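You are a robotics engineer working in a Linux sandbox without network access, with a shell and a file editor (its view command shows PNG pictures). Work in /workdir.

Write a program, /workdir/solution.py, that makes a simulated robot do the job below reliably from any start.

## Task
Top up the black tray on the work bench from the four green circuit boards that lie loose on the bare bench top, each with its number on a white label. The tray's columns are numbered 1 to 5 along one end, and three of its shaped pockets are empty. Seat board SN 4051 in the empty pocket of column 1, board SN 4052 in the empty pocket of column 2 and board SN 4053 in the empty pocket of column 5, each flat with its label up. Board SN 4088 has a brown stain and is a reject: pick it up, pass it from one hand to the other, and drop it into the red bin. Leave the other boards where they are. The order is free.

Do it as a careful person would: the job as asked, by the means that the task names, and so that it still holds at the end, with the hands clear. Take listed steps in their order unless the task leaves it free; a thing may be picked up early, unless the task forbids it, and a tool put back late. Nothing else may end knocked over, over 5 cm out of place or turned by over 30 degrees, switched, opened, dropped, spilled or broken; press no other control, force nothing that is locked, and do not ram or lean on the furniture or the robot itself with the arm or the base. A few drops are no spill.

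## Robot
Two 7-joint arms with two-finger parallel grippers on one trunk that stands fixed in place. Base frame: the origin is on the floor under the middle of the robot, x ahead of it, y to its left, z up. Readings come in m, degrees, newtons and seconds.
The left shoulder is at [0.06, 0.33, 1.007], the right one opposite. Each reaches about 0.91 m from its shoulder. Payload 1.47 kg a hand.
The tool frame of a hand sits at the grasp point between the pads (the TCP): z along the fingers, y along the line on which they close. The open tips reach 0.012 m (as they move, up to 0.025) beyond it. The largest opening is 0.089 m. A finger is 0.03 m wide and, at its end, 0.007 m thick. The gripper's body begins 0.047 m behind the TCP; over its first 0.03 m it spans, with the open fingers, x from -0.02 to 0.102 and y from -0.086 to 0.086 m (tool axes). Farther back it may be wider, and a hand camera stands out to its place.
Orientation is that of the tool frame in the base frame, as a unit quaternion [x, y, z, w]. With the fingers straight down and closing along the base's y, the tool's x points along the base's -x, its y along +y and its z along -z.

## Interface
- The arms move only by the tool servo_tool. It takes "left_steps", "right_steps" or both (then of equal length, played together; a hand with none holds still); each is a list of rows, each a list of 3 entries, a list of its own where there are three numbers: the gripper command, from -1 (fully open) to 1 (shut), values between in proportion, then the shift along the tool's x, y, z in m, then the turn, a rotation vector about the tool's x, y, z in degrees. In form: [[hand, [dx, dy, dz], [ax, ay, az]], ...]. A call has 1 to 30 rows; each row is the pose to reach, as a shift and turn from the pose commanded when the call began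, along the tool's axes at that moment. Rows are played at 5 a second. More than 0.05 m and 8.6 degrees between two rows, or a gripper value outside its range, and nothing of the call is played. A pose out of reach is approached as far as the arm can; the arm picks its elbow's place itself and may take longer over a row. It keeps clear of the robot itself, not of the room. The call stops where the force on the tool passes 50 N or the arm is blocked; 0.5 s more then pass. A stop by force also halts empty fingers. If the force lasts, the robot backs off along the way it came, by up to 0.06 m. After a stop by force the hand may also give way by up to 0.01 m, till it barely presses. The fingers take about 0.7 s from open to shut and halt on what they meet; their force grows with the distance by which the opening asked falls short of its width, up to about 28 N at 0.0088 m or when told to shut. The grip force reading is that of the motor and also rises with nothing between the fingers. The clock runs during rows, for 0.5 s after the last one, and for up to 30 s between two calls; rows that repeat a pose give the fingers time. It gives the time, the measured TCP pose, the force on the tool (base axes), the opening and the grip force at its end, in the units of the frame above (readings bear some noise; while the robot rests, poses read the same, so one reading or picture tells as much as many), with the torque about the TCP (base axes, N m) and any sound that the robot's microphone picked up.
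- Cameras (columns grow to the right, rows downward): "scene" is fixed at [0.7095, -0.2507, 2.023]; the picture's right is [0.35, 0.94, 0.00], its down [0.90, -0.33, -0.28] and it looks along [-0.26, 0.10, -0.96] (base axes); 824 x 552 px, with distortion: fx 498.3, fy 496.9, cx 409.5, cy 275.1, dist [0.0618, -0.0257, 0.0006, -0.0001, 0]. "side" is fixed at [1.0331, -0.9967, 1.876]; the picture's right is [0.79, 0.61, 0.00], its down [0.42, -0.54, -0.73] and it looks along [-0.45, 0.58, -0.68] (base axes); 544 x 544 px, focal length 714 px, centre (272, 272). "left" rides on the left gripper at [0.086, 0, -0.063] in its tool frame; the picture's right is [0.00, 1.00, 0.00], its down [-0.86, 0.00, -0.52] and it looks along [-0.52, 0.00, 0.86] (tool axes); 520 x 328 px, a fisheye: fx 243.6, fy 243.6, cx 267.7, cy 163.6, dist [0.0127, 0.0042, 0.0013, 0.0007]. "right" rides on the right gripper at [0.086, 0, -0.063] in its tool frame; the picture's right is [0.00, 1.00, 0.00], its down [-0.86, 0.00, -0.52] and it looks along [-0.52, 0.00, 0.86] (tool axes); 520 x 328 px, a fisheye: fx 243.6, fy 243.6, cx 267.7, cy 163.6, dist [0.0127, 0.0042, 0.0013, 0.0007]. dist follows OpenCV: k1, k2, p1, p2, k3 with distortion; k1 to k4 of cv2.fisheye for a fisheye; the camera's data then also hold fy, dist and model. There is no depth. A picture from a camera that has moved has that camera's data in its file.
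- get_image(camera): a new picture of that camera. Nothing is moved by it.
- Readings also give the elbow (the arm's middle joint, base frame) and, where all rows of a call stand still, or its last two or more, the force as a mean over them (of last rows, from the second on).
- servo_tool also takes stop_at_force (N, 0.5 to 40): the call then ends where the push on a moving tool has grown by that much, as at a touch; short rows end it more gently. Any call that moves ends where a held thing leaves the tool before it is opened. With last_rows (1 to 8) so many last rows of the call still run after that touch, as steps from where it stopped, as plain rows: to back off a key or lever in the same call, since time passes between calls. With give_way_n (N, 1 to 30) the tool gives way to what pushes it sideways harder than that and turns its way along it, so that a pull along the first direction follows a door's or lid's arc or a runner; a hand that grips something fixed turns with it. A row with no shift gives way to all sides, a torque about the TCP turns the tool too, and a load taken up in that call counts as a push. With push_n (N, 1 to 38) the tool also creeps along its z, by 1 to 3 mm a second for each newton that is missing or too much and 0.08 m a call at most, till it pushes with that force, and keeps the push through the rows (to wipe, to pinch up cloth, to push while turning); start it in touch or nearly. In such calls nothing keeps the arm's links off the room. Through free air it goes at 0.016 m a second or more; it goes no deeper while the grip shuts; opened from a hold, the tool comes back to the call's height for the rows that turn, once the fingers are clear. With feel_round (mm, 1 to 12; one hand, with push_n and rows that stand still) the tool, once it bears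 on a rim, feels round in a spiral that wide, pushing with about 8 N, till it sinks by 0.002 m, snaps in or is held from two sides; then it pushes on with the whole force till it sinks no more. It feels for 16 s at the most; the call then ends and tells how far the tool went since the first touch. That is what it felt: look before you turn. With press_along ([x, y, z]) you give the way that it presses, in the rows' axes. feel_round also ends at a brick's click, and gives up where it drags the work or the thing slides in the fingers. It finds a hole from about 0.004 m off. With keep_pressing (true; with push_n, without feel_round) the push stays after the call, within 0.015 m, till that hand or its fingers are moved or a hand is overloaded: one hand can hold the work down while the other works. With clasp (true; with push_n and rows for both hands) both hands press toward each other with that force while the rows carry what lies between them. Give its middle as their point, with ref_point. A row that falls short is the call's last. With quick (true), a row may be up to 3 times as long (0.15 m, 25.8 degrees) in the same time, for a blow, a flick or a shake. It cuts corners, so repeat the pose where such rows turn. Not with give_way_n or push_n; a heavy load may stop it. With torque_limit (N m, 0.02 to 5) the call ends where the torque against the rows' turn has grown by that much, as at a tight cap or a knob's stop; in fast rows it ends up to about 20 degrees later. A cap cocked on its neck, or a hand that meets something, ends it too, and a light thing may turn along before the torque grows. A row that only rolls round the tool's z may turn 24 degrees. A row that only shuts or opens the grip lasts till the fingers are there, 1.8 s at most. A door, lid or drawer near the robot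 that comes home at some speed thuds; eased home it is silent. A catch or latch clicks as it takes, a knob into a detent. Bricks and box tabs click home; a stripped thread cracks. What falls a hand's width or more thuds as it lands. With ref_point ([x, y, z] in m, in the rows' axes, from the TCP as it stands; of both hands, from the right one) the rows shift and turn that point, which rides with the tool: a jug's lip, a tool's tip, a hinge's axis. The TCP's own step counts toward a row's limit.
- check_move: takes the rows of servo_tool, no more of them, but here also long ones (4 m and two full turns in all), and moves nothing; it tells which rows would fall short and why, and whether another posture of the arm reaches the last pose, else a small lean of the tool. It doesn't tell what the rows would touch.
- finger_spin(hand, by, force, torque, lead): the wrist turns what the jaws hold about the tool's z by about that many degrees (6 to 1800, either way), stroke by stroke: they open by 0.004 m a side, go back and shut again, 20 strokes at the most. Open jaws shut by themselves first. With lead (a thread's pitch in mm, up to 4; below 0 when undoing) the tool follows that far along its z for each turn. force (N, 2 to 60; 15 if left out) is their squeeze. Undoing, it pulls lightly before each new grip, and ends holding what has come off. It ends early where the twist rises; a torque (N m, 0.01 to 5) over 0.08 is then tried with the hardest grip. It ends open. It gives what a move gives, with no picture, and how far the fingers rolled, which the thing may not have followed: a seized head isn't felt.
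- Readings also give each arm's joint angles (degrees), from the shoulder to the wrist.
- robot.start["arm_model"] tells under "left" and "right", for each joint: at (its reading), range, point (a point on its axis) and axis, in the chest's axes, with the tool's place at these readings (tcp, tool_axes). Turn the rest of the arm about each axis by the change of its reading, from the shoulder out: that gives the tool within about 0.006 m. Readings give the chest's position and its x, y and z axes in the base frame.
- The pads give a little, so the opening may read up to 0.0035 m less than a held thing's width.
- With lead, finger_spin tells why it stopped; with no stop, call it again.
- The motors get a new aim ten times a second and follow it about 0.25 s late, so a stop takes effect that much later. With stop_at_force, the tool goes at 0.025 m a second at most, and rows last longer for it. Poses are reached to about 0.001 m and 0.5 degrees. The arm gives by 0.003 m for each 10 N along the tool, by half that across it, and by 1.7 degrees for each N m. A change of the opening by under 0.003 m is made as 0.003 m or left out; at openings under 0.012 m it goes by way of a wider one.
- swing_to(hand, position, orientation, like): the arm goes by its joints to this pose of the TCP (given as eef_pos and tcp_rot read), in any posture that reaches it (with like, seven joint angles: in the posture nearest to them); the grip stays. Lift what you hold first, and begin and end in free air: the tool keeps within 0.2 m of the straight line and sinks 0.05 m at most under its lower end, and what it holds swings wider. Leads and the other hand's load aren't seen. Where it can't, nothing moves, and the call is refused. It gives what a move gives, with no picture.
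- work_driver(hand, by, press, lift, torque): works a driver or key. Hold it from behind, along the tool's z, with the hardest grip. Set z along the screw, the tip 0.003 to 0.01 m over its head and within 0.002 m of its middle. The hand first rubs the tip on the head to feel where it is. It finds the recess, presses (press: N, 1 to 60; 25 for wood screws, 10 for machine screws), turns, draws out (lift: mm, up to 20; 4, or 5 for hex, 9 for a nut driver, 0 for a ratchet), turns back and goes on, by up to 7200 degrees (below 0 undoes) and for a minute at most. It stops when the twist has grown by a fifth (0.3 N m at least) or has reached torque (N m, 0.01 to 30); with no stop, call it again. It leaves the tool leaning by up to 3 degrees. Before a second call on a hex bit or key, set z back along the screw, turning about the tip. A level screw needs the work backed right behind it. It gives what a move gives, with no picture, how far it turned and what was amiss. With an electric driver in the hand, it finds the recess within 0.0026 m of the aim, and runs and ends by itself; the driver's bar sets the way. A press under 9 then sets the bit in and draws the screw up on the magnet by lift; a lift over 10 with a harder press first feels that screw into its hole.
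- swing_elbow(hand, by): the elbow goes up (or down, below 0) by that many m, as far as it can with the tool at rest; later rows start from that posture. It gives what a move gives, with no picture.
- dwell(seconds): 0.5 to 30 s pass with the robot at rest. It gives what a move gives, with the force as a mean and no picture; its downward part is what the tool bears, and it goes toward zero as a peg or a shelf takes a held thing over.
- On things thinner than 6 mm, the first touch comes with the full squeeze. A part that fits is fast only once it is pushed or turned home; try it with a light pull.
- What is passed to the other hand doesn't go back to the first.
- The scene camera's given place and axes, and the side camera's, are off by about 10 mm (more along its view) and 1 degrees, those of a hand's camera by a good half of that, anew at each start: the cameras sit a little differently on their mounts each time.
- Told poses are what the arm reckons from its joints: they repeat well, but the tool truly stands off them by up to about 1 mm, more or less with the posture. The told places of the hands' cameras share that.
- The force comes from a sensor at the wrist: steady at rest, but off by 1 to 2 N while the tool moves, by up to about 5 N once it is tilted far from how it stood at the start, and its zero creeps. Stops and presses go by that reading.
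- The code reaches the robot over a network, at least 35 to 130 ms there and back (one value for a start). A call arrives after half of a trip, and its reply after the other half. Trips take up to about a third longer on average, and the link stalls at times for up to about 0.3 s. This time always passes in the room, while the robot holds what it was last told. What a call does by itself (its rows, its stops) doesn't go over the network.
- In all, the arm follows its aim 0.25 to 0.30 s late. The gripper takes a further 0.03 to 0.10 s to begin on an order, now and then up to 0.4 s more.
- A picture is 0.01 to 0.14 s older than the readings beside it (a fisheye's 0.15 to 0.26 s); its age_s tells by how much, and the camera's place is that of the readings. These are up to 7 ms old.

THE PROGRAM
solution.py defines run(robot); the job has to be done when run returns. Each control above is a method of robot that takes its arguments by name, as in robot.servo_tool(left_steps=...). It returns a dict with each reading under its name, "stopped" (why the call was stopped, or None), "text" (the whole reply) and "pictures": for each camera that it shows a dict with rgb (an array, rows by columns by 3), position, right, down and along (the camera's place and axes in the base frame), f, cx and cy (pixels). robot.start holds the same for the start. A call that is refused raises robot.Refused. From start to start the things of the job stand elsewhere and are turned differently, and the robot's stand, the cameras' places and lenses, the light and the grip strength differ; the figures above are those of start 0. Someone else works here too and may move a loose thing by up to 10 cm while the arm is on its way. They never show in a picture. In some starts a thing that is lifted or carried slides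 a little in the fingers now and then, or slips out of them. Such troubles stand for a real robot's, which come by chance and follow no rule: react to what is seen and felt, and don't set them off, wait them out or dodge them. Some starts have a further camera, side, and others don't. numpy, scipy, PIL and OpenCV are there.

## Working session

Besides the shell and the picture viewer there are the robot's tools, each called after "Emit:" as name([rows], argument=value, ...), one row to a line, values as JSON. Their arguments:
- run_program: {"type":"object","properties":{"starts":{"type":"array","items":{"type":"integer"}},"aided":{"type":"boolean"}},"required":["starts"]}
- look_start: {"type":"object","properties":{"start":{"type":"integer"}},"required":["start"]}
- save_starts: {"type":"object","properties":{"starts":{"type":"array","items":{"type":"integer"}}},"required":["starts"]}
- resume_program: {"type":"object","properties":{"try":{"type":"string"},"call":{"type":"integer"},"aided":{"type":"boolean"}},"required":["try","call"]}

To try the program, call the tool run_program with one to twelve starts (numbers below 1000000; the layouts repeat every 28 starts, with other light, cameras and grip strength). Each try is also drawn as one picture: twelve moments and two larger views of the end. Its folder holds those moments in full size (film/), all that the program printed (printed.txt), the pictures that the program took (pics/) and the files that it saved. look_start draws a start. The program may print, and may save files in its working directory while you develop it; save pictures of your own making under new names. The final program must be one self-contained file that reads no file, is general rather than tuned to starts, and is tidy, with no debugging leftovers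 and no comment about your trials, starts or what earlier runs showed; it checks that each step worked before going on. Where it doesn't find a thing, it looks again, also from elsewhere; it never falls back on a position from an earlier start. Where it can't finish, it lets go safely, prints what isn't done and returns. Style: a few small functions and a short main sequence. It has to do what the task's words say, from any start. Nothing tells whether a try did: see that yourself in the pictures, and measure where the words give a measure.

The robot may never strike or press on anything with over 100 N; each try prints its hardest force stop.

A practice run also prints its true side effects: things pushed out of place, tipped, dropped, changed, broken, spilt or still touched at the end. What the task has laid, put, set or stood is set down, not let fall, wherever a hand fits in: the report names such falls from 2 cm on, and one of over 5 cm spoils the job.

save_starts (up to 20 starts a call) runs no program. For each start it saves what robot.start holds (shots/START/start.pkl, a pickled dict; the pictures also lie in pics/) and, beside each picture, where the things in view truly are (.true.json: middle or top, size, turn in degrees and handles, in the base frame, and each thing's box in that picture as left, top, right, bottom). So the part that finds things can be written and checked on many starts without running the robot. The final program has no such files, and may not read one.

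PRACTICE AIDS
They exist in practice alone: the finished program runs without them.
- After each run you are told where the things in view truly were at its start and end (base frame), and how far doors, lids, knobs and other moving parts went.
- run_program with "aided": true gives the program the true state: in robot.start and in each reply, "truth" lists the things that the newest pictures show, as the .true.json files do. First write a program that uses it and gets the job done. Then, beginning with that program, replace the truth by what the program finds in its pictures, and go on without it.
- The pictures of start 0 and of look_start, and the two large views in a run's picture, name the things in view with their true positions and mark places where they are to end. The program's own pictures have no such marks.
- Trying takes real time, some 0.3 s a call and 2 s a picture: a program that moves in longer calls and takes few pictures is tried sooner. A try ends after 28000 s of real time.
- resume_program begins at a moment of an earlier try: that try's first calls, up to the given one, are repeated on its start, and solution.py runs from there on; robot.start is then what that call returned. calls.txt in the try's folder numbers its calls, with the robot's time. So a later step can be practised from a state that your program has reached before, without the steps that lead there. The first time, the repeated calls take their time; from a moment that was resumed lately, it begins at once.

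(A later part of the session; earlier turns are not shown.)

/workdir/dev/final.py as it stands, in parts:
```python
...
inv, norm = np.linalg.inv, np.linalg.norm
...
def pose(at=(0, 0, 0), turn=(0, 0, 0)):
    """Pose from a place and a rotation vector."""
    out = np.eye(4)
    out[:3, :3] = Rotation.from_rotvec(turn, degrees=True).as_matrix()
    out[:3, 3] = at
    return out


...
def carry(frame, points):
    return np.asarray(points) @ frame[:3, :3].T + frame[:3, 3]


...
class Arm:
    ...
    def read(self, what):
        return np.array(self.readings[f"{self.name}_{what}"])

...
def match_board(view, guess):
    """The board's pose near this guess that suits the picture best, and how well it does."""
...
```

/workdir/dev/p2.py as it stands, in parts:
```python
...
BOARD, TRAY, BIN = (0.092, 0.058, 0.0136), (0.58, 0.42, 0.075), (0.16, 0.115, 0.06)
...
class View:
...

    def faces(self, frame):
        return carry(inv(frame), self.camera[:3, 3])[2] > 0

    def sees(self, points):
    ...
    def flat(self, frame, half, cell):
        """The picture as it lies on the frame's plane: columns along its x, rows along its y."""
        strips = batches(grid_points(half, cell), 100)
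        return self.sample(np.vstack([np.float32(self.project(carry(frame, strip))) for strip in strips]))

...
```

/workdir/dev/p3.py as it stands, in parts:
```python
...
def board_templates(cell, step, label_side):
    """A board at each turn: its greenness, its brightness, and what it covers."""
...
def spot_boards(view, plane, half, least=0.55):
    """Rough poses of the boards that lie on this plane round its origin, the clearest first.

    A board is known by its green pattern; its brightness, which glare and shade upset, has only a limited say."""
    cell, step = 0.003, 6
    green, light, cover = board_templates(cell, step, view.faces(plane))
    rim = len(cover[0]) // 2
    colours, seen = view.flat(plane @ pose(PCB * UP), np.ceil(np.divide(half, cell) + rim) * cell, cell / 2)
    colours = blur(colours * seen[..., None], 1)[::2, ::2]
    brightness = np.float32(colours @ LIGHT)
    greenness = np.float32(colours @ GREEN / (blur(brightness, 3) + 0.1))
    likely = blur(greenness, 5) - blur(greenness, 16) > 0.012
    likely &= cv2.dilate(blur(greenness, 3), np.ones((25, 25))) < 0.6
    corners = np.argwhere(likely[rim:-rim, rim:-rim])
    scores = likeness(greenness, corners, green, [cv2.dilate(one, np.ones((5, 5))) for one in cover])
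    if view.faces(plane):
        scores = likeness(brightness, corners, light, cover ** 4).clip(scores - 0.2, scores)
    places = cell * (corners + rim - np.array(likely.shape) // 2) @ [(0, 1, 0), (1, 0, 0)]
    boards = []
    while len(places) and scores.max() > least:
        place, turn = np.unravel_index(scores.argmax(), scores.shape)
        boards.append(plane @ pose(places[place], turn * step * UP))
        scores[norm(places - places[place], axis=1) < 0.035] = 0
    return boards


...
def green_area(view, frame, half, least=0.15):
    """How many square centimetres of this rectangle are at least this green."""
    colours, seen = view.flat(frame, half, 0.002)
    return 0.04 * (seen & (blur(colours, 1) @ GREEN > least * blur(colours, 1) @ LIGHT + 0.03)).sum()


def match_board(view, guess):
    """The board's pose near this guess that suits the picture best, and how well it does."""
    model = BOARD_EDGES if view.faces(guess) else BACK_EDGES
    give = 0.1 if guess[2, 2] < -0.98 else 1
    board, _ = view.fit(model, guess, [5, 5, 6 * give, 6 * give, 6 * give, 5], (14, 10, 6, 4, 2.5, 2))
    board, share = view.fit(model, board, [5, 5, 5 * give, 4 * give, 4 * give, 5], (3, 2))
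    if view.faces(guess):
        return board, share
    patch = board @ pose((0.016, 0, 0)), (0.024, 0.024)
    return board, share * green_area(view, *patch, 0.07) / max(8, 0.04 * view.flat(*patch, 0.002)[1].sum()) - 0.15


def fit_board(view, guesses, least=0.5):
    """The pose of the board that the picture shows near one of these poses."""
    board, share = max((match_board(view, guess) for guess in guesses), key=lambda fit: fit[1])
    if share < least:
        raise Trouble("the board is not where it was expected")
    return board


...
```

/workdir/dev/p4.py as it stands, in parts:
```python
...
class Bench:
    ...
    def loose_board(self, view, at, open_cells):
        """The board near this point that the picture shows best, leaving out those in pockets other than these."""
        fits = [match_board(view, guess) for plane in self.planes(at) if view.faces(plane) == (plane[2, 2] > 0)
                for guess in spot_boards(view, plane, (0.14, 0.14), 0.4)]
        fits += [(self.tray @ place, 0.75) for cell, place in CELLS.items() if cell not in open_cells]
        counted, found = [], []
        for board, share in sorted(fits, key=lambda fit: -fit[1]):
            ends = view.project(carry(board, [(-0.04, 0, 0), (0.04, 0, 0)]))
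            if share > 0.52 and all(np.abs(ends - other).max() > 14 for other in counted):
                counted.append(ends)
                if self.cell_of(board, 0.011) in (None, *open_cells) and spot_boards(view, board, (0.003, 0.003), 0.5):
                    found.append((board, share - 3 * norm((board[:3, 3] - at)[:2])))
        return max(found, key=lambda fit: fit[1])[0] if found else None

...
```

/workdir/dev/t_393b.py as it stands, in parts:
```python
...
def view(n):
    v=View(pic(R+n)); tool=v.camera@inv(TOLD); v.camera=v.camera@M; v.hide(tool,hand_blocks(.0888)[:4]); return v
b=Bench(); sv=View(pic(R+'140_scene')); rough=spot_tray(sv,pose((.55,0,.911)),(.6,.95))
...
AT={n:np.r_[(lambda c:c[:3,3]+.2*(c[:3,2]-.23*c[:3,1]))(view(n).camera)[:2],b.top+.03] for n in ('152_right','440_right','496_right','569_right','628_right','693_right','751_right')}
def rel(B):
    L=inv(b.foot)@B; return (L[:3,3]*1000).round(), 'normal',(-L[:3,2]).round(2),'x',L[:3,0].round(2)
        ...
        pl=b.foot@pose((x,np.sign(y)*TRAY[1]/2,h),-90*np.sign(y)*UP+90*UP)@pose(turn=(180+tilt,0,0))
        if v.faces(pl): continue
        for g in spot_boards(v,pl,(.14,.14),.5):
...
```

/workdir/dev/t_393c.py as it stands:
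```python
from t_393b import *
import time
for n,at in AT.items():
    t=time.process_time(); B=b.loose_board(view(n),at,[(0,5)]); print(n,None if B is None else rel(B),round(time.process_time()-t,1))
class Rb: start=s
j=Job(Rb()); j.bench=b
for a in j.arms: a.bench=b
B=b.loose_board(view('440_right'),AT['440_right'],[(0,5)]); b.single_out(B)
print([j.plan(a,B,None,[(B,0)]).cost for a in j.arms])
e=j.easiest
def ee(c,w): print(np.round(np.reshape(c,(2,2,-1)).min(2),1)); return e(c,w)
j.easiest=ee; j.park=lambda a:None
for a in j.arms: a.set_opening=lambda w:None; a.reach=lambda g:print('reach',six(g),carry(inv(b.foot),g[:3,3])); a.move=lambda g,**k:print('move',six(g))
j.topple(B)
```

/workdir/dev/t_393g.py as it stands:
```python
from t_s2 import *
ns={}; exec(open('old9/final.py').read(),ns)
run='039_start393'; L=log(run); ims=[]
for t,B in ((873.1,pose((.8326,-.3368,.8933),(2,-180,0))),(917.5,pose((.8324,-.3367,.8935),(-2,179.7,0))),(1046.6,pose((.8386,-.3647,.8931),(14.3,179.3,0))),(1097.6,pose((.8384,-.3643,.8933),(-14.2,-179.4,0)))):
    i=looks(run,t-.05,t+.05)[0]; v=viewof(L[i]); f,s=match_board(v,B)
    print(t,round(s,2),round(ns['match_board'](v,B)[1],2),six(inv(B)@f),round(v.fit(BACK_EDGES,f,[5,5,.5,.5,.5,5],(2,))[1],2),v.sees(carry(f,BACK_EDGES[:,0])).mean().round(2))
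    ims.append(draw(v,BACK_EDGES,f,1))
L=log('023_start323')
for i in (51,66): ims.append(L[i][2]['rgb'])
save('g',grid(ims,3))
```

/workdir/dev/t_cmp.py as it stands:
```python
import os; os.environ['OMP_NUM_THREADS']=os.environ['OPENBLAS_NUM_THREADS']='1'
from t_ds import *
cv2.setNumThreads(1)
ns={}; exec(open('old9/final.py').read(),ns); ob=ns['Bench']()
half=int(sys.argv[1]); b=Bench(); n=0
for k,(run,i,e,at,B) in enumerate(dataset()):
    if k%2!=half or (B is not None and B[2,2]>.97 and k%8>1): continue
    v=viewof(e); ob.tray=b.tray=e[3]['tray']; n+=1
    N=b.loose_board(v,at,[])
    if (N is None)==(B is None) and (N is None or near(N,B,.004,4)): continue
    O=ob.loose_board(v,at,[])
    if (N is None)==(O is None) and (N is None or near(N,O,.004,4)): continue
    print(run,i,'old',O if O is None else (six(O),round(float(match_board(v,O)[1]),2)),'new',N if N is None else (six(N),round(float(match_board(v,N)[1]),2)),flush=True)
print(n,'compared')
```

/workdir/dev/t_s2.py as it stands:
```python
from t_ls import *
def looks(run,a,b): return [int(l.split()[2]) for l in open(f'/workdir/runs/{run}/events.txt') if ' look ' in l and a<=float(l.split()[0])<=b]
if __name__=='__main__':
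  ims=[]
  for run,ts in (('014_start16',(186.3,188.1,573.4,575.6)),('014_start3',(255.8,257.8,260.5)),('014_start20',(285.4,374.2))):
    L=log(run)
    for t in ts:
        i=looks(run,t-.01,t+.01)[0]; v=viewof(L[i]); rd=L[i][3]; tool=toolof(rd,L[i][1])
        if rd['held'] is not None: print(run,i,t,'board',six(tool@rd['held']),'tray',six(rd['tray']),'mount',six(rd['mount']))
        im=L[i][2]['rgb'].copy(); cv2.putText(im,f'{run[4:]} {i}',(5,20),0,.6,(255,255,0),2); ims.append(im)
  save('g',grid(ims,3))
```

View /workdir/dev/v/g.png

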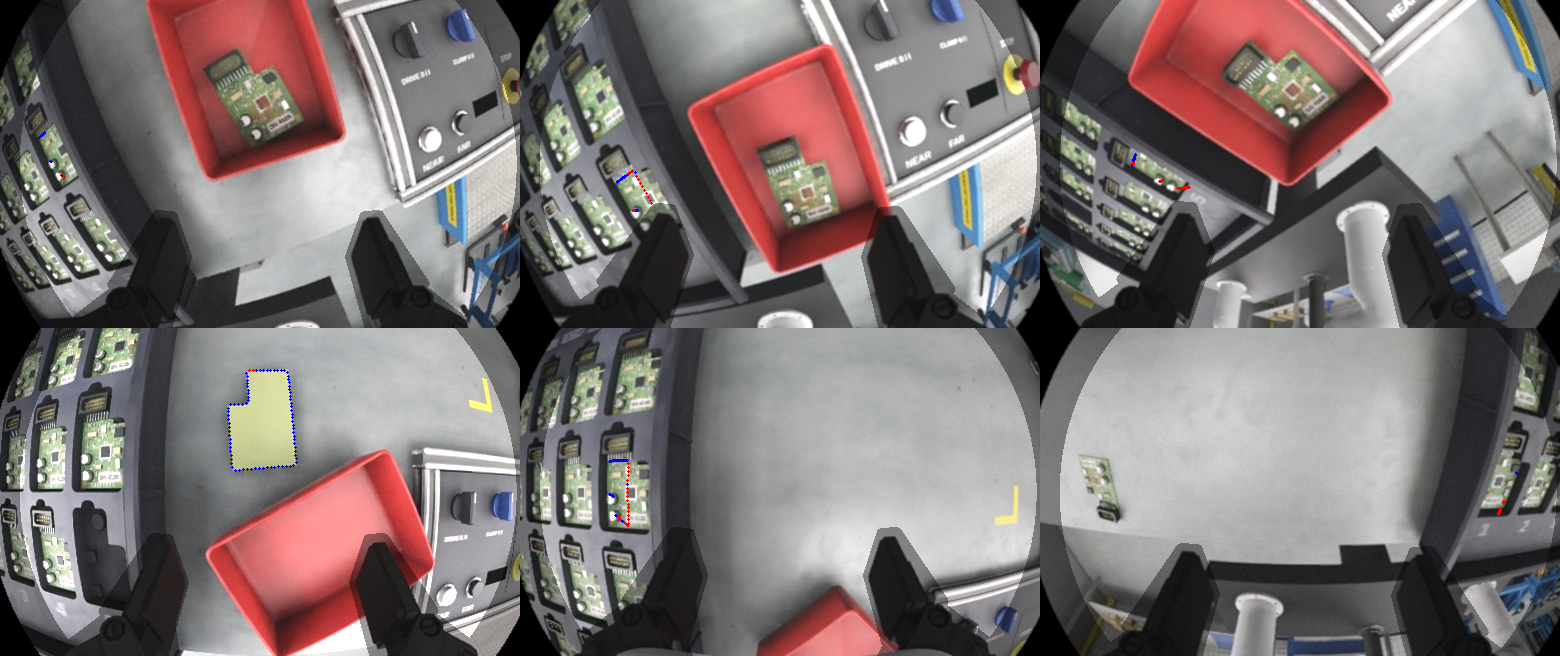

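```bash
cd /workdir/dev; python - <<'EOF'
import re
p=open('p3.py').read()
old=p[p.index('    patch = board @ pose((0.016, 0, 0)), (0.024, 0.024)\n'):p.index('def fit_board')]
new='''    patch = board @ pose((0.016, 0, 0)), (0.024, 0.024)
    green = green_area(view, *patch, 0.07) / max(3, 0.04 * view.flat(*patch, 0.002)[1].sum())
    return board, share * green * np.clip(-view.facing(board) / 0.4, 0, 1) - 0.15 - 0.07 * give


'''
p=p.replace(old,new).replace('and how well it does."""\n    model = BOARD','and how well; a bare back counts for less."""\n    model = BOARD')
p=p.replace('view.faces(guess)','view.facing(guess) > 0').replace('board_templates(cell, step, view.faces(plane))','board_templates(cell, step, view.facing(plane) > 0)').replace('if view.faces(plane):','if view.facing(plane) > 0:')
open('p3.py','w').write(p)
p=open('p2.py').read()
p=p.replace('''    def faces(self, frame):
        return carry(inv(frame), self.camera[:3, 3])[2] > 0
''','''    def facing(self, frame):
        """From 1 where the frame's z points at the camera to -1 where it points away."""
        camera = carry(inv(frame), self.camera[:3, 3])
        return camera[2] / norm(camera)
''')
open('p2.py','w').write(p)
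p=open('p4.py').read()
p=p.replace('if view.faces(plane) == (plane[2, 2] > 0)','if view.facing(plane) * plane[2, 2] > 0')
open('p4.py','w').write(p)
EOF
grep -n "faces" p?.py w.py; grep -n "facing" p?.py; sed -i 's/v.faces(pl)/v.facing(pl)>0/' t_393b.py; cat lib.py | head -30; cat mk.sh; sh mk.sh
```

```text
p2.py:192:    def facing(self, frame):
p3.py:44:    green, light, cover = board_templates(cell, step, view.facing(plane) > 0)
p3.py:54:    if view.facing(plane) > 0:
p3.py:123:    model = BOARD_EDGES if view.facing(guess) > 0 else BACK_EDGES
p3.py:127:    if view.facing(guess) > 0:
p3.py:131:    return board, share * green * np.clip(-view.facing(board) / 0.4, 0, 1) - 0.15 - 0.07 * give
p4.py:121:        fits = [match_board(view, guess) for plane in self.planes(at) if view.facing(plane) * plane[2, 2] > 0
from util import *
for _k in range(6): exec(open(f'/workdir/dev/p{_k}.py').read())
np.set_printoptions(precision=4,suppress=True,linewidth=160)
def u8(a): return np.clip(a,0,255).astype(np.uint8)
def toolof(rd,h): return pose(rd[h+'_eef_pos'],Rotation.from_quat(rd[h+'_tcp_rot']).as_rotvec(degrees=True))
def six(T): return np.r_[T[:3,3]*1000,turn_of(T)].round(1)
def draw(v,model,frame,s=2,reach=2):
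    im=cv2.resize(u8(v.rgb*200*(0.6+0.4*v.clear[...,None])),None,fx=s,fy=s,interpolation=cv2.INTER_CUBIC)
    n,o,st,seen=v.edge_offsets(model,frame,reach); px=v.project(carry(frame,model[:,0]))
    for p,a,b,c in zip(px,o,st,seen):
        if c: cv2.circle(im,tuple(int(round(x)) for x in (p+.5)*s-.5),1,(0,0,255) if abs(a)<.9 and b>.01 else (255,0,0),-1)
    return im
def truetray(T):
    t=[t for t in T if t['name']=='station tray pocket B1'][0]
    return pose(t['top'],(0,0,t['yaw']-90))@inv(CELLS[1,1])
def log(run): return pickle.load(open(f'/workdir/runs/{run}/log.pkl','rb'))
def trueboards(T): return [pose((*t['centre'][:2],t['foot_top_z'][0]),(0,0,t['yaw']-90)) for t in T if t['name']=='circuit board' and 'centre' in t]
def pic(p): return {**{k:(np.array(v) if isinstance(v,list) else v) for k,v in json.load(open(p+'.json')).items()},'rgb':cv2.imread(p+'.png')[...,::-1].copy()}
def scenebench(n,b=None):
    s=start(n); T=truth(n); b=b or Bench(); v=View(s['pictures']['scene'])
    rough=spot_tray(v,pose((.55,0,.88+SEAT)),(.6,.95)); tray=truetray(T); v.camera=tray@inv(rough)@v.camera
    b.update(v,tray); b.pockets={'4051':(1,1),'4052':(1,2),'4053':(0,5)}; b.rough=rough
    return b,v,T
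cd /workdir/dev; cat p0.py p1.py p2.py p3.py p4.py p5.py > final.py; cat final.py w.py > ../solution.py; python -m pyflakes final.py 2>/dev/null; wc -l final.py
1308 final.py
```

```bash
cd /workdir/dev; (python t_cmp.py 0 > c0.txt 2>&1 &) ; (python t_cmp.py 1 > c1.txt 2>&1 &); python t_393c.py; python t_393g.py; cat > t_393i.py <<'EOF'
from t_393b import *
for n,at in AT.items():
    v=view(n); B=b.loose_board(v,at,[(0,5)])
    if B is not None: print(n,rel(B),round(float(v.facing(B)),2),round(float(match_board(v,B)[1]),2))
EOF
python t_393i.py; sleep 240; cat c0.txt c1.txt
```

```text
152_right None 4.0
440_right (array([-99., 222.,  33.]), 'normal', array([-0.05,  0.88,  0.47]), 'x', array([ 1.  ,  0.06, -0.01])) 2.7
496_right (array([-99., 222.,  33.]), 'normal', array([-0.06,  0.88,  0.47]), 'x', array([ 1.  ,  0.07, -0.01])) 3.2
569_right (array([-101.,  221.,   31.]), 'normal', array([-0.04,  0.87,  0.49]), 'x', array([ 1.  ,  0.06, -0.01])) 3.4
628_right (array([-97., 223.,  35.]), 'normal', array([-0.05,  0.88,  0.47]), 'x', array([ 1.  ,  0.06, -0.01])) 2.8
693_right (array([-97., 222.,  35.]), 'normal', array([-0.05,  0.88,  0.47]), 'x', array([ 1.  ,  0.06, -0.02])) 2.9
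751_right (array([-101.,  222.,   31.]), 'normal', array([-0.04,  0.87,  0.49]), 'x', array([ 1.  ,  0.06, -0.01])) 3.0
[inf, inf]
[[inf inf]
 [0.1 0.5]]
reach [ 702.3 -302.2  912.8  107.4  114.    30.5] [-0.0199  0.2421  0.0317]
move [ 785.4 -301.2  912.8  107.4  114.    30.5]
move [ 349.5 -177.1 1207.1    0.2  180.     0. ]
440_right (array([-99., 222.,  33.]), 'normal', array([-0.05,  0.88,  0.47]), 'x', array([ 1.  ,  0.06, -0.01])) -0.7 0.7
496_right (array([-99., 222.,  33.]), 'normal', array([-0.06,  0.88,  0.47]), 'x', array([ 1.  ,  0.07, -0.01])) -0.7 0.71
569_right (array([-101.,  221.,   31.]), 'normal', array([-0.04,  0.87,  0.49]), 'x', array([ 1.  ,  0.06, -0.01])) -0.78 0.72
628_right (array([-97., 223.,  35.]), 'normal', array([-0.05,  0.88,  0.47]), 'x', array([ 1.  ,  0.06, -0.01])) -0.63 0.73
693_right (array([-97., 222.,  35.]), 'normal', array([-0.05,  0.88,  0.47]), 'x', array([ 1.  ,  0.06, -0.02])) -0.63 0.71
751_right (array([-101.,  222.,   31.]), 'normal', array([-0.04,  0.87,  0.49]), 'x', array([ 1.  ,  0.06, -0.01])) -0.78 0.71
Traceback (most recent call last):
  File "/workdir/dev/t_cmp.py", line 11, in <module>
    O=ob.loose_board(v,at,[])
  File "<string>", line 819, in loose_board
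AttributeError: 'View' object has no attribute 'faces'
Traceback (most recent call last):
  File "/workdir/dev/t_cmp.py", line 11, in <module>
    O=ob.loose_board(v,at,[])
  File "<string>", line 819, in loose_board
AttributeError: 'View' object has no attribute 'faces'Traceback (most recent call last):
  File "/workdir/dev/t_393g.py", line 6, in <module>
    print(t,round(s,2),round(ns['match_board'](v,B)[1],2),six(inv(B)@f),round(v.fit(BACK_EDGES,f,[5,5,.5,.5,.5,5],(2,))[1],2),v.sees(carry(f,BACK_EDGES[:,0])).mean().round(2))
                             ~~~~~~~~~~~~~~~~~^^^^^
  File "<string>", line 655, in match_board
AttributeError: 'View' object has no attribute 'faces'
```

```bash
cd /workdir/dev; sed -i 's/^ns={}; exec/View.faces=lambda s,f:s.facing(f)>0\nns={}; exec/' t_cmp.py t_393g.py; (python t_cmp.py 0 > c0.txt 2>&1 &) ; (python t_cmp.py 1 > c1.txt 2>&1 &); python t_393g.py; for i in $(seq 55); do sleep 10; if grep -q compared c0.txt && grep -q compared c1.txt; then break; fi; done; cat c0.txt c1.txt
```

```text
873.1 0.79 0.24 [ 0.6 -0.1  0.2  0.   0.   0.2] 0.95 0.67
917.5 0.47 0.1 [ 0.9 -0.4  0.4 -0.1 -0.  -0.1] 0.95 0.67
1046.6 0.69 0.17 [ 0.9 -0.2  0.2 -0.  -0.   0.2] 0.96 0.63
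1097.6 0.67 0.16 [ 0.6 -0.3  0.6 -0.  -0.1  0.1] 0.93 0.7
125 compared
128 compared
```

```bash
cd /workdir/dev; sed -i 's|/ max(3, 0.04|/ max(2, 0.04|' p3.py; sh mk.sh; python t_393g.py; awk 'length>120' final.py; cp final.py ../solution.py; sed -n 66,140p p5.py
```

```text
1308 final.py
873.1 0.79 0.24 [ 0.6 -0.1  0.2  0.   0.   0.2] 0.95 0.67
917.5 0.79 0.1 [ 0.9 -0.4  0.4 -0.1 -0.  -0.1] 0.95 0.67
1046.6 0.8 0.17 [ 0.9 -0.2  0.2 -0.  -0.   0.2] 0.96 0.63
1097.6 0.77 0.16 [ 0.6 -0.3  0.6 -0.  -0.1  0.1] 0.93 0.7
        return arm.look()

    def overview(self, eye):
        """A picture of the whole bench, by this arm's camera or else the scene camera, and the tray's rough pose."""
        for arm in self.arms:
            for spin in (0, 60, -60, 120):
                if arm.gauged < 0.75 and arm.grip == -1:
                    self.park(arm, spin)
                    arm.look()
            self.park(arm)
        if eye:
            eye.set_opening(OPEN)
            eye.travel(eye.placed(self.ahead + 35 * eye.sense, 0.37, BENCH_HEIGHT + 0.35, 0, 0, 180 - 35 * eye.sense))
        view = eye.look() if eye else View(self.robot.get_image(camera="scene")["pictures"]["scene"])
        return view, spot_tray(view, pose((0.55, 0, BENCH_HEIGHT + SEAT)), (0.6, 0.95))

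    def survey(self):
        """Finds the tray, its empty pockets and the bin, and lists the places where a loose board may lie."""
        bench, eye = self.bench, (None, None, *self.arms)[self.failed_surveys % 4]
        self.failed_surveys += 1
        view, rough = self.overview(eye)
        ahead = heading(rough @ pose(turn=180 * UP))
        if abs(ahead - self.ahead) > 8:
            self.ahead = ahead
            view, rough = self.overview(eye)
        bench.update(view, rough)
        tray = fit_tray(self.look_at(carry(rough, (0.1, 0, 0)), [0.23]), rough)
        view.camera = tray @ inv(rough) @ view.camera
        bench.update(view, tray)
        bench.pockets = bench.pockets or empty_pockets(view, tray)
        if self.passed_to and self.binned():
            self.done(REJECT)
        seen = sorted((board[:3, 3] for board in bench.boards),
                      key=lambda at: box_gap(at, bench.foot, TRAY)[0] + self.chance.uniform(0, 0.02 * self.setbacks))
        elsewhere = carry(tray, [(x, y, 0) for x, y in SEARCH_PATTERN])
        self.places = [at for at in (bench.last_place, *seen, *elsewhere) if at is not None]
        bench.last_place, self.failed_surveys = None, 0

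    def binned(self):
        return self.bench.in_bin(self.look_at(self.bench.bin[:3, 3] + BIN[2] * UP, [0.2]))

    def open_cells(self):
        return [cell for number, cell in self.bench.pockets.items() if number in self.todo]

    def done(self, number):
        self.todo.discard(number)
        self.bench.last_place = None
        if number == REJECT:
            self.passed_to = None

    def identify(self, board):
        """The board's exact pose from close by, and its number; none for a board in a pocket that is settled."""
        misfits = np.array([0 if number in self.todo else 0.5 for number in NUMBERS])
        for _ in range(3):
            view = self.look_at(carry(board, (0.02, 0.004, 0)), (0.105, 0.12, 0.135, 0.15, 0.18))
            board = fit_board(view, [board])
            if self.bench.cell_of(board) not in (None, *self.open_cells()):
                return board, None
            misfits = misfits + read_label(view, board)
            if np.diff(np.sort(misfits))[0] > 0.15:
                return board, NUMBERS[misfits.argmin()]
            self.setbacks += 1
        raise Trouble("the label cannot be read")

    def drops(self):
        """Poses low in the bin in which to let the reject go, and their costs."""
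        goals = stances([self.bench.bin @ pose(height * UP) for height in (0.02, 0.04, 0.065)], (0, 180), (0, -45, -65))
        return goals, np.repeat([0, 2, 6], 6)

    def meetings(self, taker):
        """Poses low over the tray in which this arm can take the board by its edges, and their costs."""
        places = [pose(carry(self.bench.tray, (x, y, PLATE + 0.03))) for x in (0.15, 0.07) for y in (-0.08, 0, 0.08)]
        goals = stances(places, (90 if taker.name == "left" else -90) + np.arange(-60, 61, 20), (-25, -45))
        costs = self.strain(taker, goals @ EDGE_GRIP, OPEN) + taker.effort(goals @ EDGE_GRIP @ pose(-0.1 * UP))
        costs += 8 * np.maximum(0.62, [taker.polar(goal)[1] for goal in goals]) - 5
```

```bash
cd /workdir/dev; cat p0.py p1.py
```

```text
"""Tops up the tray: seats three circuit boards in their pockets, and hands the reject over and into the red bin.

The scene camera gives a rough map of the bench. A hand's camera then finds each board, reads its label and guides
the grip and the seating. Each step is checked; after any setback the bench is surveyed anew.
Lengths are in metres and angles in degrees, unless it says otherwise. A pose is a 4 x 4 matrix.
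"""
import collections
import functools
import itertools

import cv2
import numpy as np
from scipy.ndimage import gaussian_filter1d
from scipy.spatial.transform import Rotation

COLUMNS, REJECT = {"4051": 1, "4052": 2, "4053": 5}, "4088"
NUMBERS = [*COLUMNS, REJECT]
UP = np.array([0.0, 0.0, 1.0])
inv, norm = np.linalg.inv, np.linalg.norm


class Trouble(Exception):
    """A step did not work."""


# ---------------------------------------------------------------- poses

def pose(at=(0, 0, 0), turn=(0, 0, 0)):
    """Pose from a place and a rotation vector."""
    out = np.eye(4)
    out[:3, :3] = Rotation.from_rotvec(turn, degrees=True).as_matrix()
    out[:3, 3] = at
    return out


def frame_of(x, y, z, at):
    return np.vstack([np.column_stack([x, y, z, at]), [0, 0, 0, 1]])


def turn_of(frame):
    return Rotation.from_matrix(frame[:3, :3]).as_rotvec(degrees=True)


def heading(frame):
    return np.degrees(np.arctan2(frame[1, 0], frame[0, 0]))


def carry(frame, points):
    return np.asarray(points) @ frame[:3, :3].T + frame[:3, 3]


def carry_each(frames, points):
    return np.array([carry(frame, points) for frame in frames])


def gap(one, other):
    """Distance and angle between two poses."""
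    step = inv(one) @ other
    return norm(step[:3, 3]), norm(turn_of(step))


def near(one, other, distance, angle):
    return np.all(np.less(gap(one, other), (distance, angle)))


def pointing_down(yaw, lean=0.0):
    """Tool turned so that its x has this heading; a lean lifts the camera's side."""
    return pose(turn=(0, 0, yaw)) @ pose(turn=(180, 0, 0)) @ pose(turn=(0, lean, 0))


# ---------------------------------------------------------------- moving

BENCH_HEIGHT, HEADROOM, OPEN = 0.88, 0.11, 0.089


def batches(rows, size=25):
    return np.array_split(rows, len(rows) // size + 1)


def overhead(tools, room=HEADROOM):
    """The poses, each raised till the whole hand is above all that stands about."""
    tools = np.array(tools)
    tools[:, 2, 3] += (BENCH_HEIGHT + room - carry_each(tools, hand_points(0.04))[..., 2].min(1)).clip(0)
    return tools


class Arm:
    """One arm: its readings, what it can reach, and its moves."""

    def __init__(self, robot, readings, bench, name):
        self.robot, self.readings, self.bench, self.name = robot, readings, bench, name
        model = robot.start["arm_model"][name]
        chest = frame_of(*robot.start["chest axes"], robot.start["chest position"])
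        self.rest = np.radians(model["at"])
        self.limit = np.radians(model["range"]) + np.radians([8, -8])
        self.points = carry(chest, model["point"])
        axes = np.array(model["axis"]) @ chest[:3, :3].T
        self.axes = axes / norm(axes, axis=1, keepdims=True)
        self.home = chest @ frame_of(*model["tool_axes"], model["tcp"])
        self.shoulder, self.sense = self.points[0], self.axes[0, 2]
        self.grip, self.held, self.refuge = -1.0, None, None
        self.mount, self.gauged = np.eye(4), 0.0

    def read(self, what):
        return np.array(self.readings[f"{self.name}_{what}"])

    @property
    def tool(self):
        return pose(self.read("eef_pos"), Rotation.from_quat(self.read("tcp_rot")).as_rotvec(degrees=True))

    def polar(self, frame):
        """A tool pose as bearing, distance, height, two tilts and spin about the shoulder."""
        x, y = frame[:2, 3] - self.shoulder[:2]
        bearing = np.degrees(np.arctan2(y, x))
        local = pose(turn=-bearing * UP) @ frame
        axis = np.cross(local[:3, 2], UP)
        tilt = axis / (norm(axis) + 1e-9) * np.degrees(np.arctan2(norm(axis), -local[2, 2]))
        return np.array([bearing, np.hypot(x, y), frame[2, 3], *tilt[:2], heading(pose(turn=-tilt) @ local)])

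    def placed(self, bearing, distance, height, roll, pitch, spin):
        pivot = pose((*self.shoulder[:2], height), bearing * UP)
        return pivot @ pose((distance, 0, 0), (roll, pitch, 0)) @ pointing_down(spin)

    def forward(self, joints):
        """Tool poses, joint places and joint axes for rows of joint angles."""
        frame = np.tile(np.eye(4), (len(joints), 1, 1))
        places, axes = [], []
        for point, axis, angle in zip(self.points, self.axes, (joints - self.rest).T):
            places.append(frame[:, :3, :3] @ point + frame[:, :3, 3])
            axes.append(frame[:, :3, :3] @ axis)
            link = np.tile(np.eye(4), (len(joints), 1, 1))
            link[:, :3, :3] = Rotation.from_rotvec(angle[:, None] * axis).as_matrix()
            link[:, :3, 3] = point - link[:, :3, :3] @ point
            frame = frame @ link
        return frame @ self.home, np.stack(places, 1), np.stack(axes, 1)

    def solve(self, goals, joints):
        """Joint angles near the given ones that reach the goals, and whether they do."""
        for _ in range(20):
            tools, places, axes = self.forward(joints)
            twist = Rotation.from_matrix(goals[:, :3, :3] @ tools[:, :3, :3].transpose(0, 2, 1)).as_rotvec()
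            error = np.hstack([goals[:, :3, 3] - tools[:, :3, 3], 0.2 * twist])
            slope = np.concatenate([np.cross(axes, tools[:, None, :3, 3] - places), 0.2 * axes], 2)
            pull = (slope @ error[..., None])[..., 0]
            slope[((joints <= self.limit[:, 0]) & (pull < 0)) | ((joints >= self.limit[:, 1]) & (pull > 0))] = 0
            damped = slope.transpose(0, 2, 1) @ slope + 2e-4 * np.eye(6)
            step = (slope @ np.linalg.solve(damped, error[..., None]))[..., 0]
            joints = np.clip(joints + step / np.maximum(1, np.abs(step).max(1, keepdims=True) / 0.4), *self.limit.T)
        return joints, norm(error, axis=1) < 5e-4

    def postures(self, goals):
        """For each goal, how awkward its easiest elbow-up posture is (infinite if there is none), and that posture."""
        bearings, *_, spins = np.transpose([self.polar(goal) for goal in goals])
        seeds = [[self.sense * bearing - swivel, 30, swivel, 80, 0, 80, -self.sense * turn]
                 for bearing, spin in zip(bearings, spins) for swivel in (-40, 0, 40) for turn in (spin, -spin)]
        joints, reached = self.solve(np.repeat(goals, 6, 0), np.radians(seeds))
        elbow = self.forward(joints)[1][:, 3, 2] - self.shoulder[2]
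        room = np.minimum(joints - self.limit[:, 0], self.limit[:, 1] - joints).min(1)
        bend, swivel = joints[:, 3], np.abs(joints[:, [2, 4]]).sum(1)
        cost = 4 * np.maximum(0, 0.3 - room) + 20 * np.maximum(0, 1 - bend) ** 2 + 0.3 * swivel
        cost = np.where(reached & (elbow > 0.08) & (bend > 0.58), cost, np.inf).reshape(-1, 6)
        twisted = np.maximum(0, np.abs(spins) - 158) / 10
        return cost.min(1) + twisted, np.degrees(joints[6 * np.arange(len(cost)) + cost.argmin(1)])

    def effort(self, tools):
        """How awkward it is to come down to each of these poses."""
        return self.postures(np.vstack([tools, overhead(tools)]))[0].reshape(2, -1).sum(0)

    def call(self, method, **arguments):
        reply = getattr(self.robot, method)(**arguments)
        self.readings.update(reply)
        if self.held is not None:
            self.bench.last_place = (self.tool @ self.held)[:3, 3]
            if self.read("opening") < 0.008 or "left the tool" in str(reply["stopped"]):
                self.held = None
                raise Trouble(f"the board slipped out of the {self.name} hand")
        return reply["stopped"]

    def rows(self, path):
        ways = inv(self.tool) @ np.array(path)
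        return {f"{self.name}_steps": [[self.grip, way[:3, 3].tolist(), turn_of(way).tolist()] for way in ways]}

    def move(self, goal, touch=None, **options):
        """Straight move, which with touch is slow and ends at that force; tells whether it got there."""
        start = self.tool
        way = inv(start) @ goal
        count = int(max(norm(way[:3, 3]) / (touch / 1000 if touch else 0.025), norm(turn_of(way)) / 6)) + 1
        path = [start @ pose(way[:3, 3] * k, turn_of(way) * k) for k in np.arange(1, count + 1) / count] + [goal]
        if touch:
            options["stop_at_force"] = touch
        return not any(self.call("servo_tool", **self.rows(part), **options) for part in batches(path))

    def set_opening(self, width):
        self.grip = float(np.clip(1 - 2 * width / OPEN, -1, 1))
        self.call("servo_tool", **self.rows([self.tool] * 2))

    def take(self, board, width):
        self.set_opening(0)
        if abs(self.read("opening") - width) > 0.004:
            raise Trouble(f"the {self.name} hand missed the board")
        self.held, self.refuge = inv(self.tool) @ board, self.tool

    def release(self, by=0.01):
        self.held = None
        self.set_opening(self.read("opening") + by)

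    def arc(self, goal, via, lean):
        """A way round the shoulder that keeps the last joint in its range: high and drawn in when empty, else low."""
        start, end = self.polar(self.tool), self.polar(goal)
        for place, last_joint in ((start, self.read("joint angles")[6]), (end, self.postures([goal])[1][0, 6])):
            place[5] -= 360 * np.round((place[5] + self.sense * last_joint) / 360)
        start[4] -= lean
        done = np.linspace(np.zeros(6), np.ones(6), 200)
        if self.held is None:
            early, late = (slice(1, 5), 0) if end[1] < start[1] else (0, slice(1, 5))
            done[:, early], done[:, late] = 1 - (1 - done[:, early]) ** 2.5, done[:, late] ** 2.5
        path = np.array([self.placed(*between) for between in start + done * (end - start)])
        return overhead(path) if self.held is None else self.bench.low_way(path, self.held, via)

    def confirm(self, goal):
        if not near(self.tool, goal, 0.01, 3):
            raise Trouble(f"the {self.name} hand did not get there")

    def travel(self, goal, via=None):
        """Up and across to above the goal, leaning outward where the arm would else be too short."""
        def shortfall(path):
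            return np.isinf(self.postures(path[::12])[0]).sum()

        path = self.arc(goal, via, 0)
        if shortfall(path):
            path = min((self.arc(goal, via, lean) for lean in (0, 8, 16, 24)), key=shortfall)
        if not near(self.tool, path[0], 0.003, 1):
            self.move(path[0])
            self.confirm(path[0])
        if near(self.tool, path[-1], 0.003, 1):
            return
        rows = np.cumsum([np.max(np.divide(gap(one, other), (0.032, 6))) for one, other in zip(path, path[1:])])
        for part in batches([*path[1:][np.diff(rows.astype(int), prepend=0) > 0], path[-1], path[-1]]):
            if "every row is in reach" not in self.robot.check_move(**self.rows(part))["text"]:
                self.swing(path[-1])
                break
            if self.call("servo_tool", **self.rows(part)):
                break
        self.confirm(path[-1])

    def swing_to(self, goal, like):
        """Goes by the joints, into the posture nearest to this one; tells whether the robot agreed to."""
        try:
            self.call("swing_to", hand=self.name, like=like.tolist(), position=goal[:3, 3].tolist(),
                      orientation=Rotation.from_matrix(goal[:3, :3]).as_quat().tolist())
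            return True
        except self.robot.Refused:
            return False

    def swing(self, goal):
        """Goes high up where no smooth way leads to the goal: by the joints, or else straight."""
        start, end = overhead([self.tool, goal], HEADROOM + 0.08)
        self.move(start)
        self.confirm(overhead([self.tool])[0])
        if not self.swing_to(end, self.postures([end])[1][0]):
            self.move(end, touch=10)
        self.move(goal, touch=10)

    def reach(self, goal):
        """Travels, raises the elbow if it hangs low, and comes gently down to the goal."""
        self.travel(goal)
        if self.held is None and self.read("elbow")[2] < self.shoulder[2] + 0.11:
            self.call("swing_elbow", hand=self.name, by=0.1)
        if not near(self.tool, goal, 0.002, 1) and not self.move(goal, touch=4) and not near(self.tool, goal, 0.004, 3):
            raise Trouble(f"something is in the {self.name} hand's way")

    def look(self):
        """A picture of the hand's camera, whose mount is gauged by where it shows the open fingers."""
        picture = self.robot.get_image(camera=self.name)["pictures"][self.name]
        view, opening = View(picture), self.read("opening")
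        if opening > 0.085:
            fingers, share = view.fit(finger_edges(opening), self.tool, [6, 6, 6, 0.3, 0.3, 0.6], (20, 12, 6, 3, 2))
            if share > self.gauged:
                self.mount, self.gauged = inv(view.camera) @ self.tool @ inv(fingers) @ view.camera, share
        view.camera = view.camera @ self.mount
        view.hide(self.tool, hand_blocks(opening)[:4])
        return view

    def check_hold(self):
        """Measures how the board sits in the fingers, which hide more of it if they hold its edges; gives the view."""
        view = self.look()
        droops = [pose(0.02 * UP, (0, droop, 0)) @ pose(-0.02 * UP) for droop in (0, -10, 10, -22, 22)]
        least = 0.4 if self.read("opening") > BOARD[1] - 0.004 else 0.5
        self.held = inv(self.tool) @ fit_board(view, [self.tool @ droop @ self.held for droop in droops], least)
        return view
```

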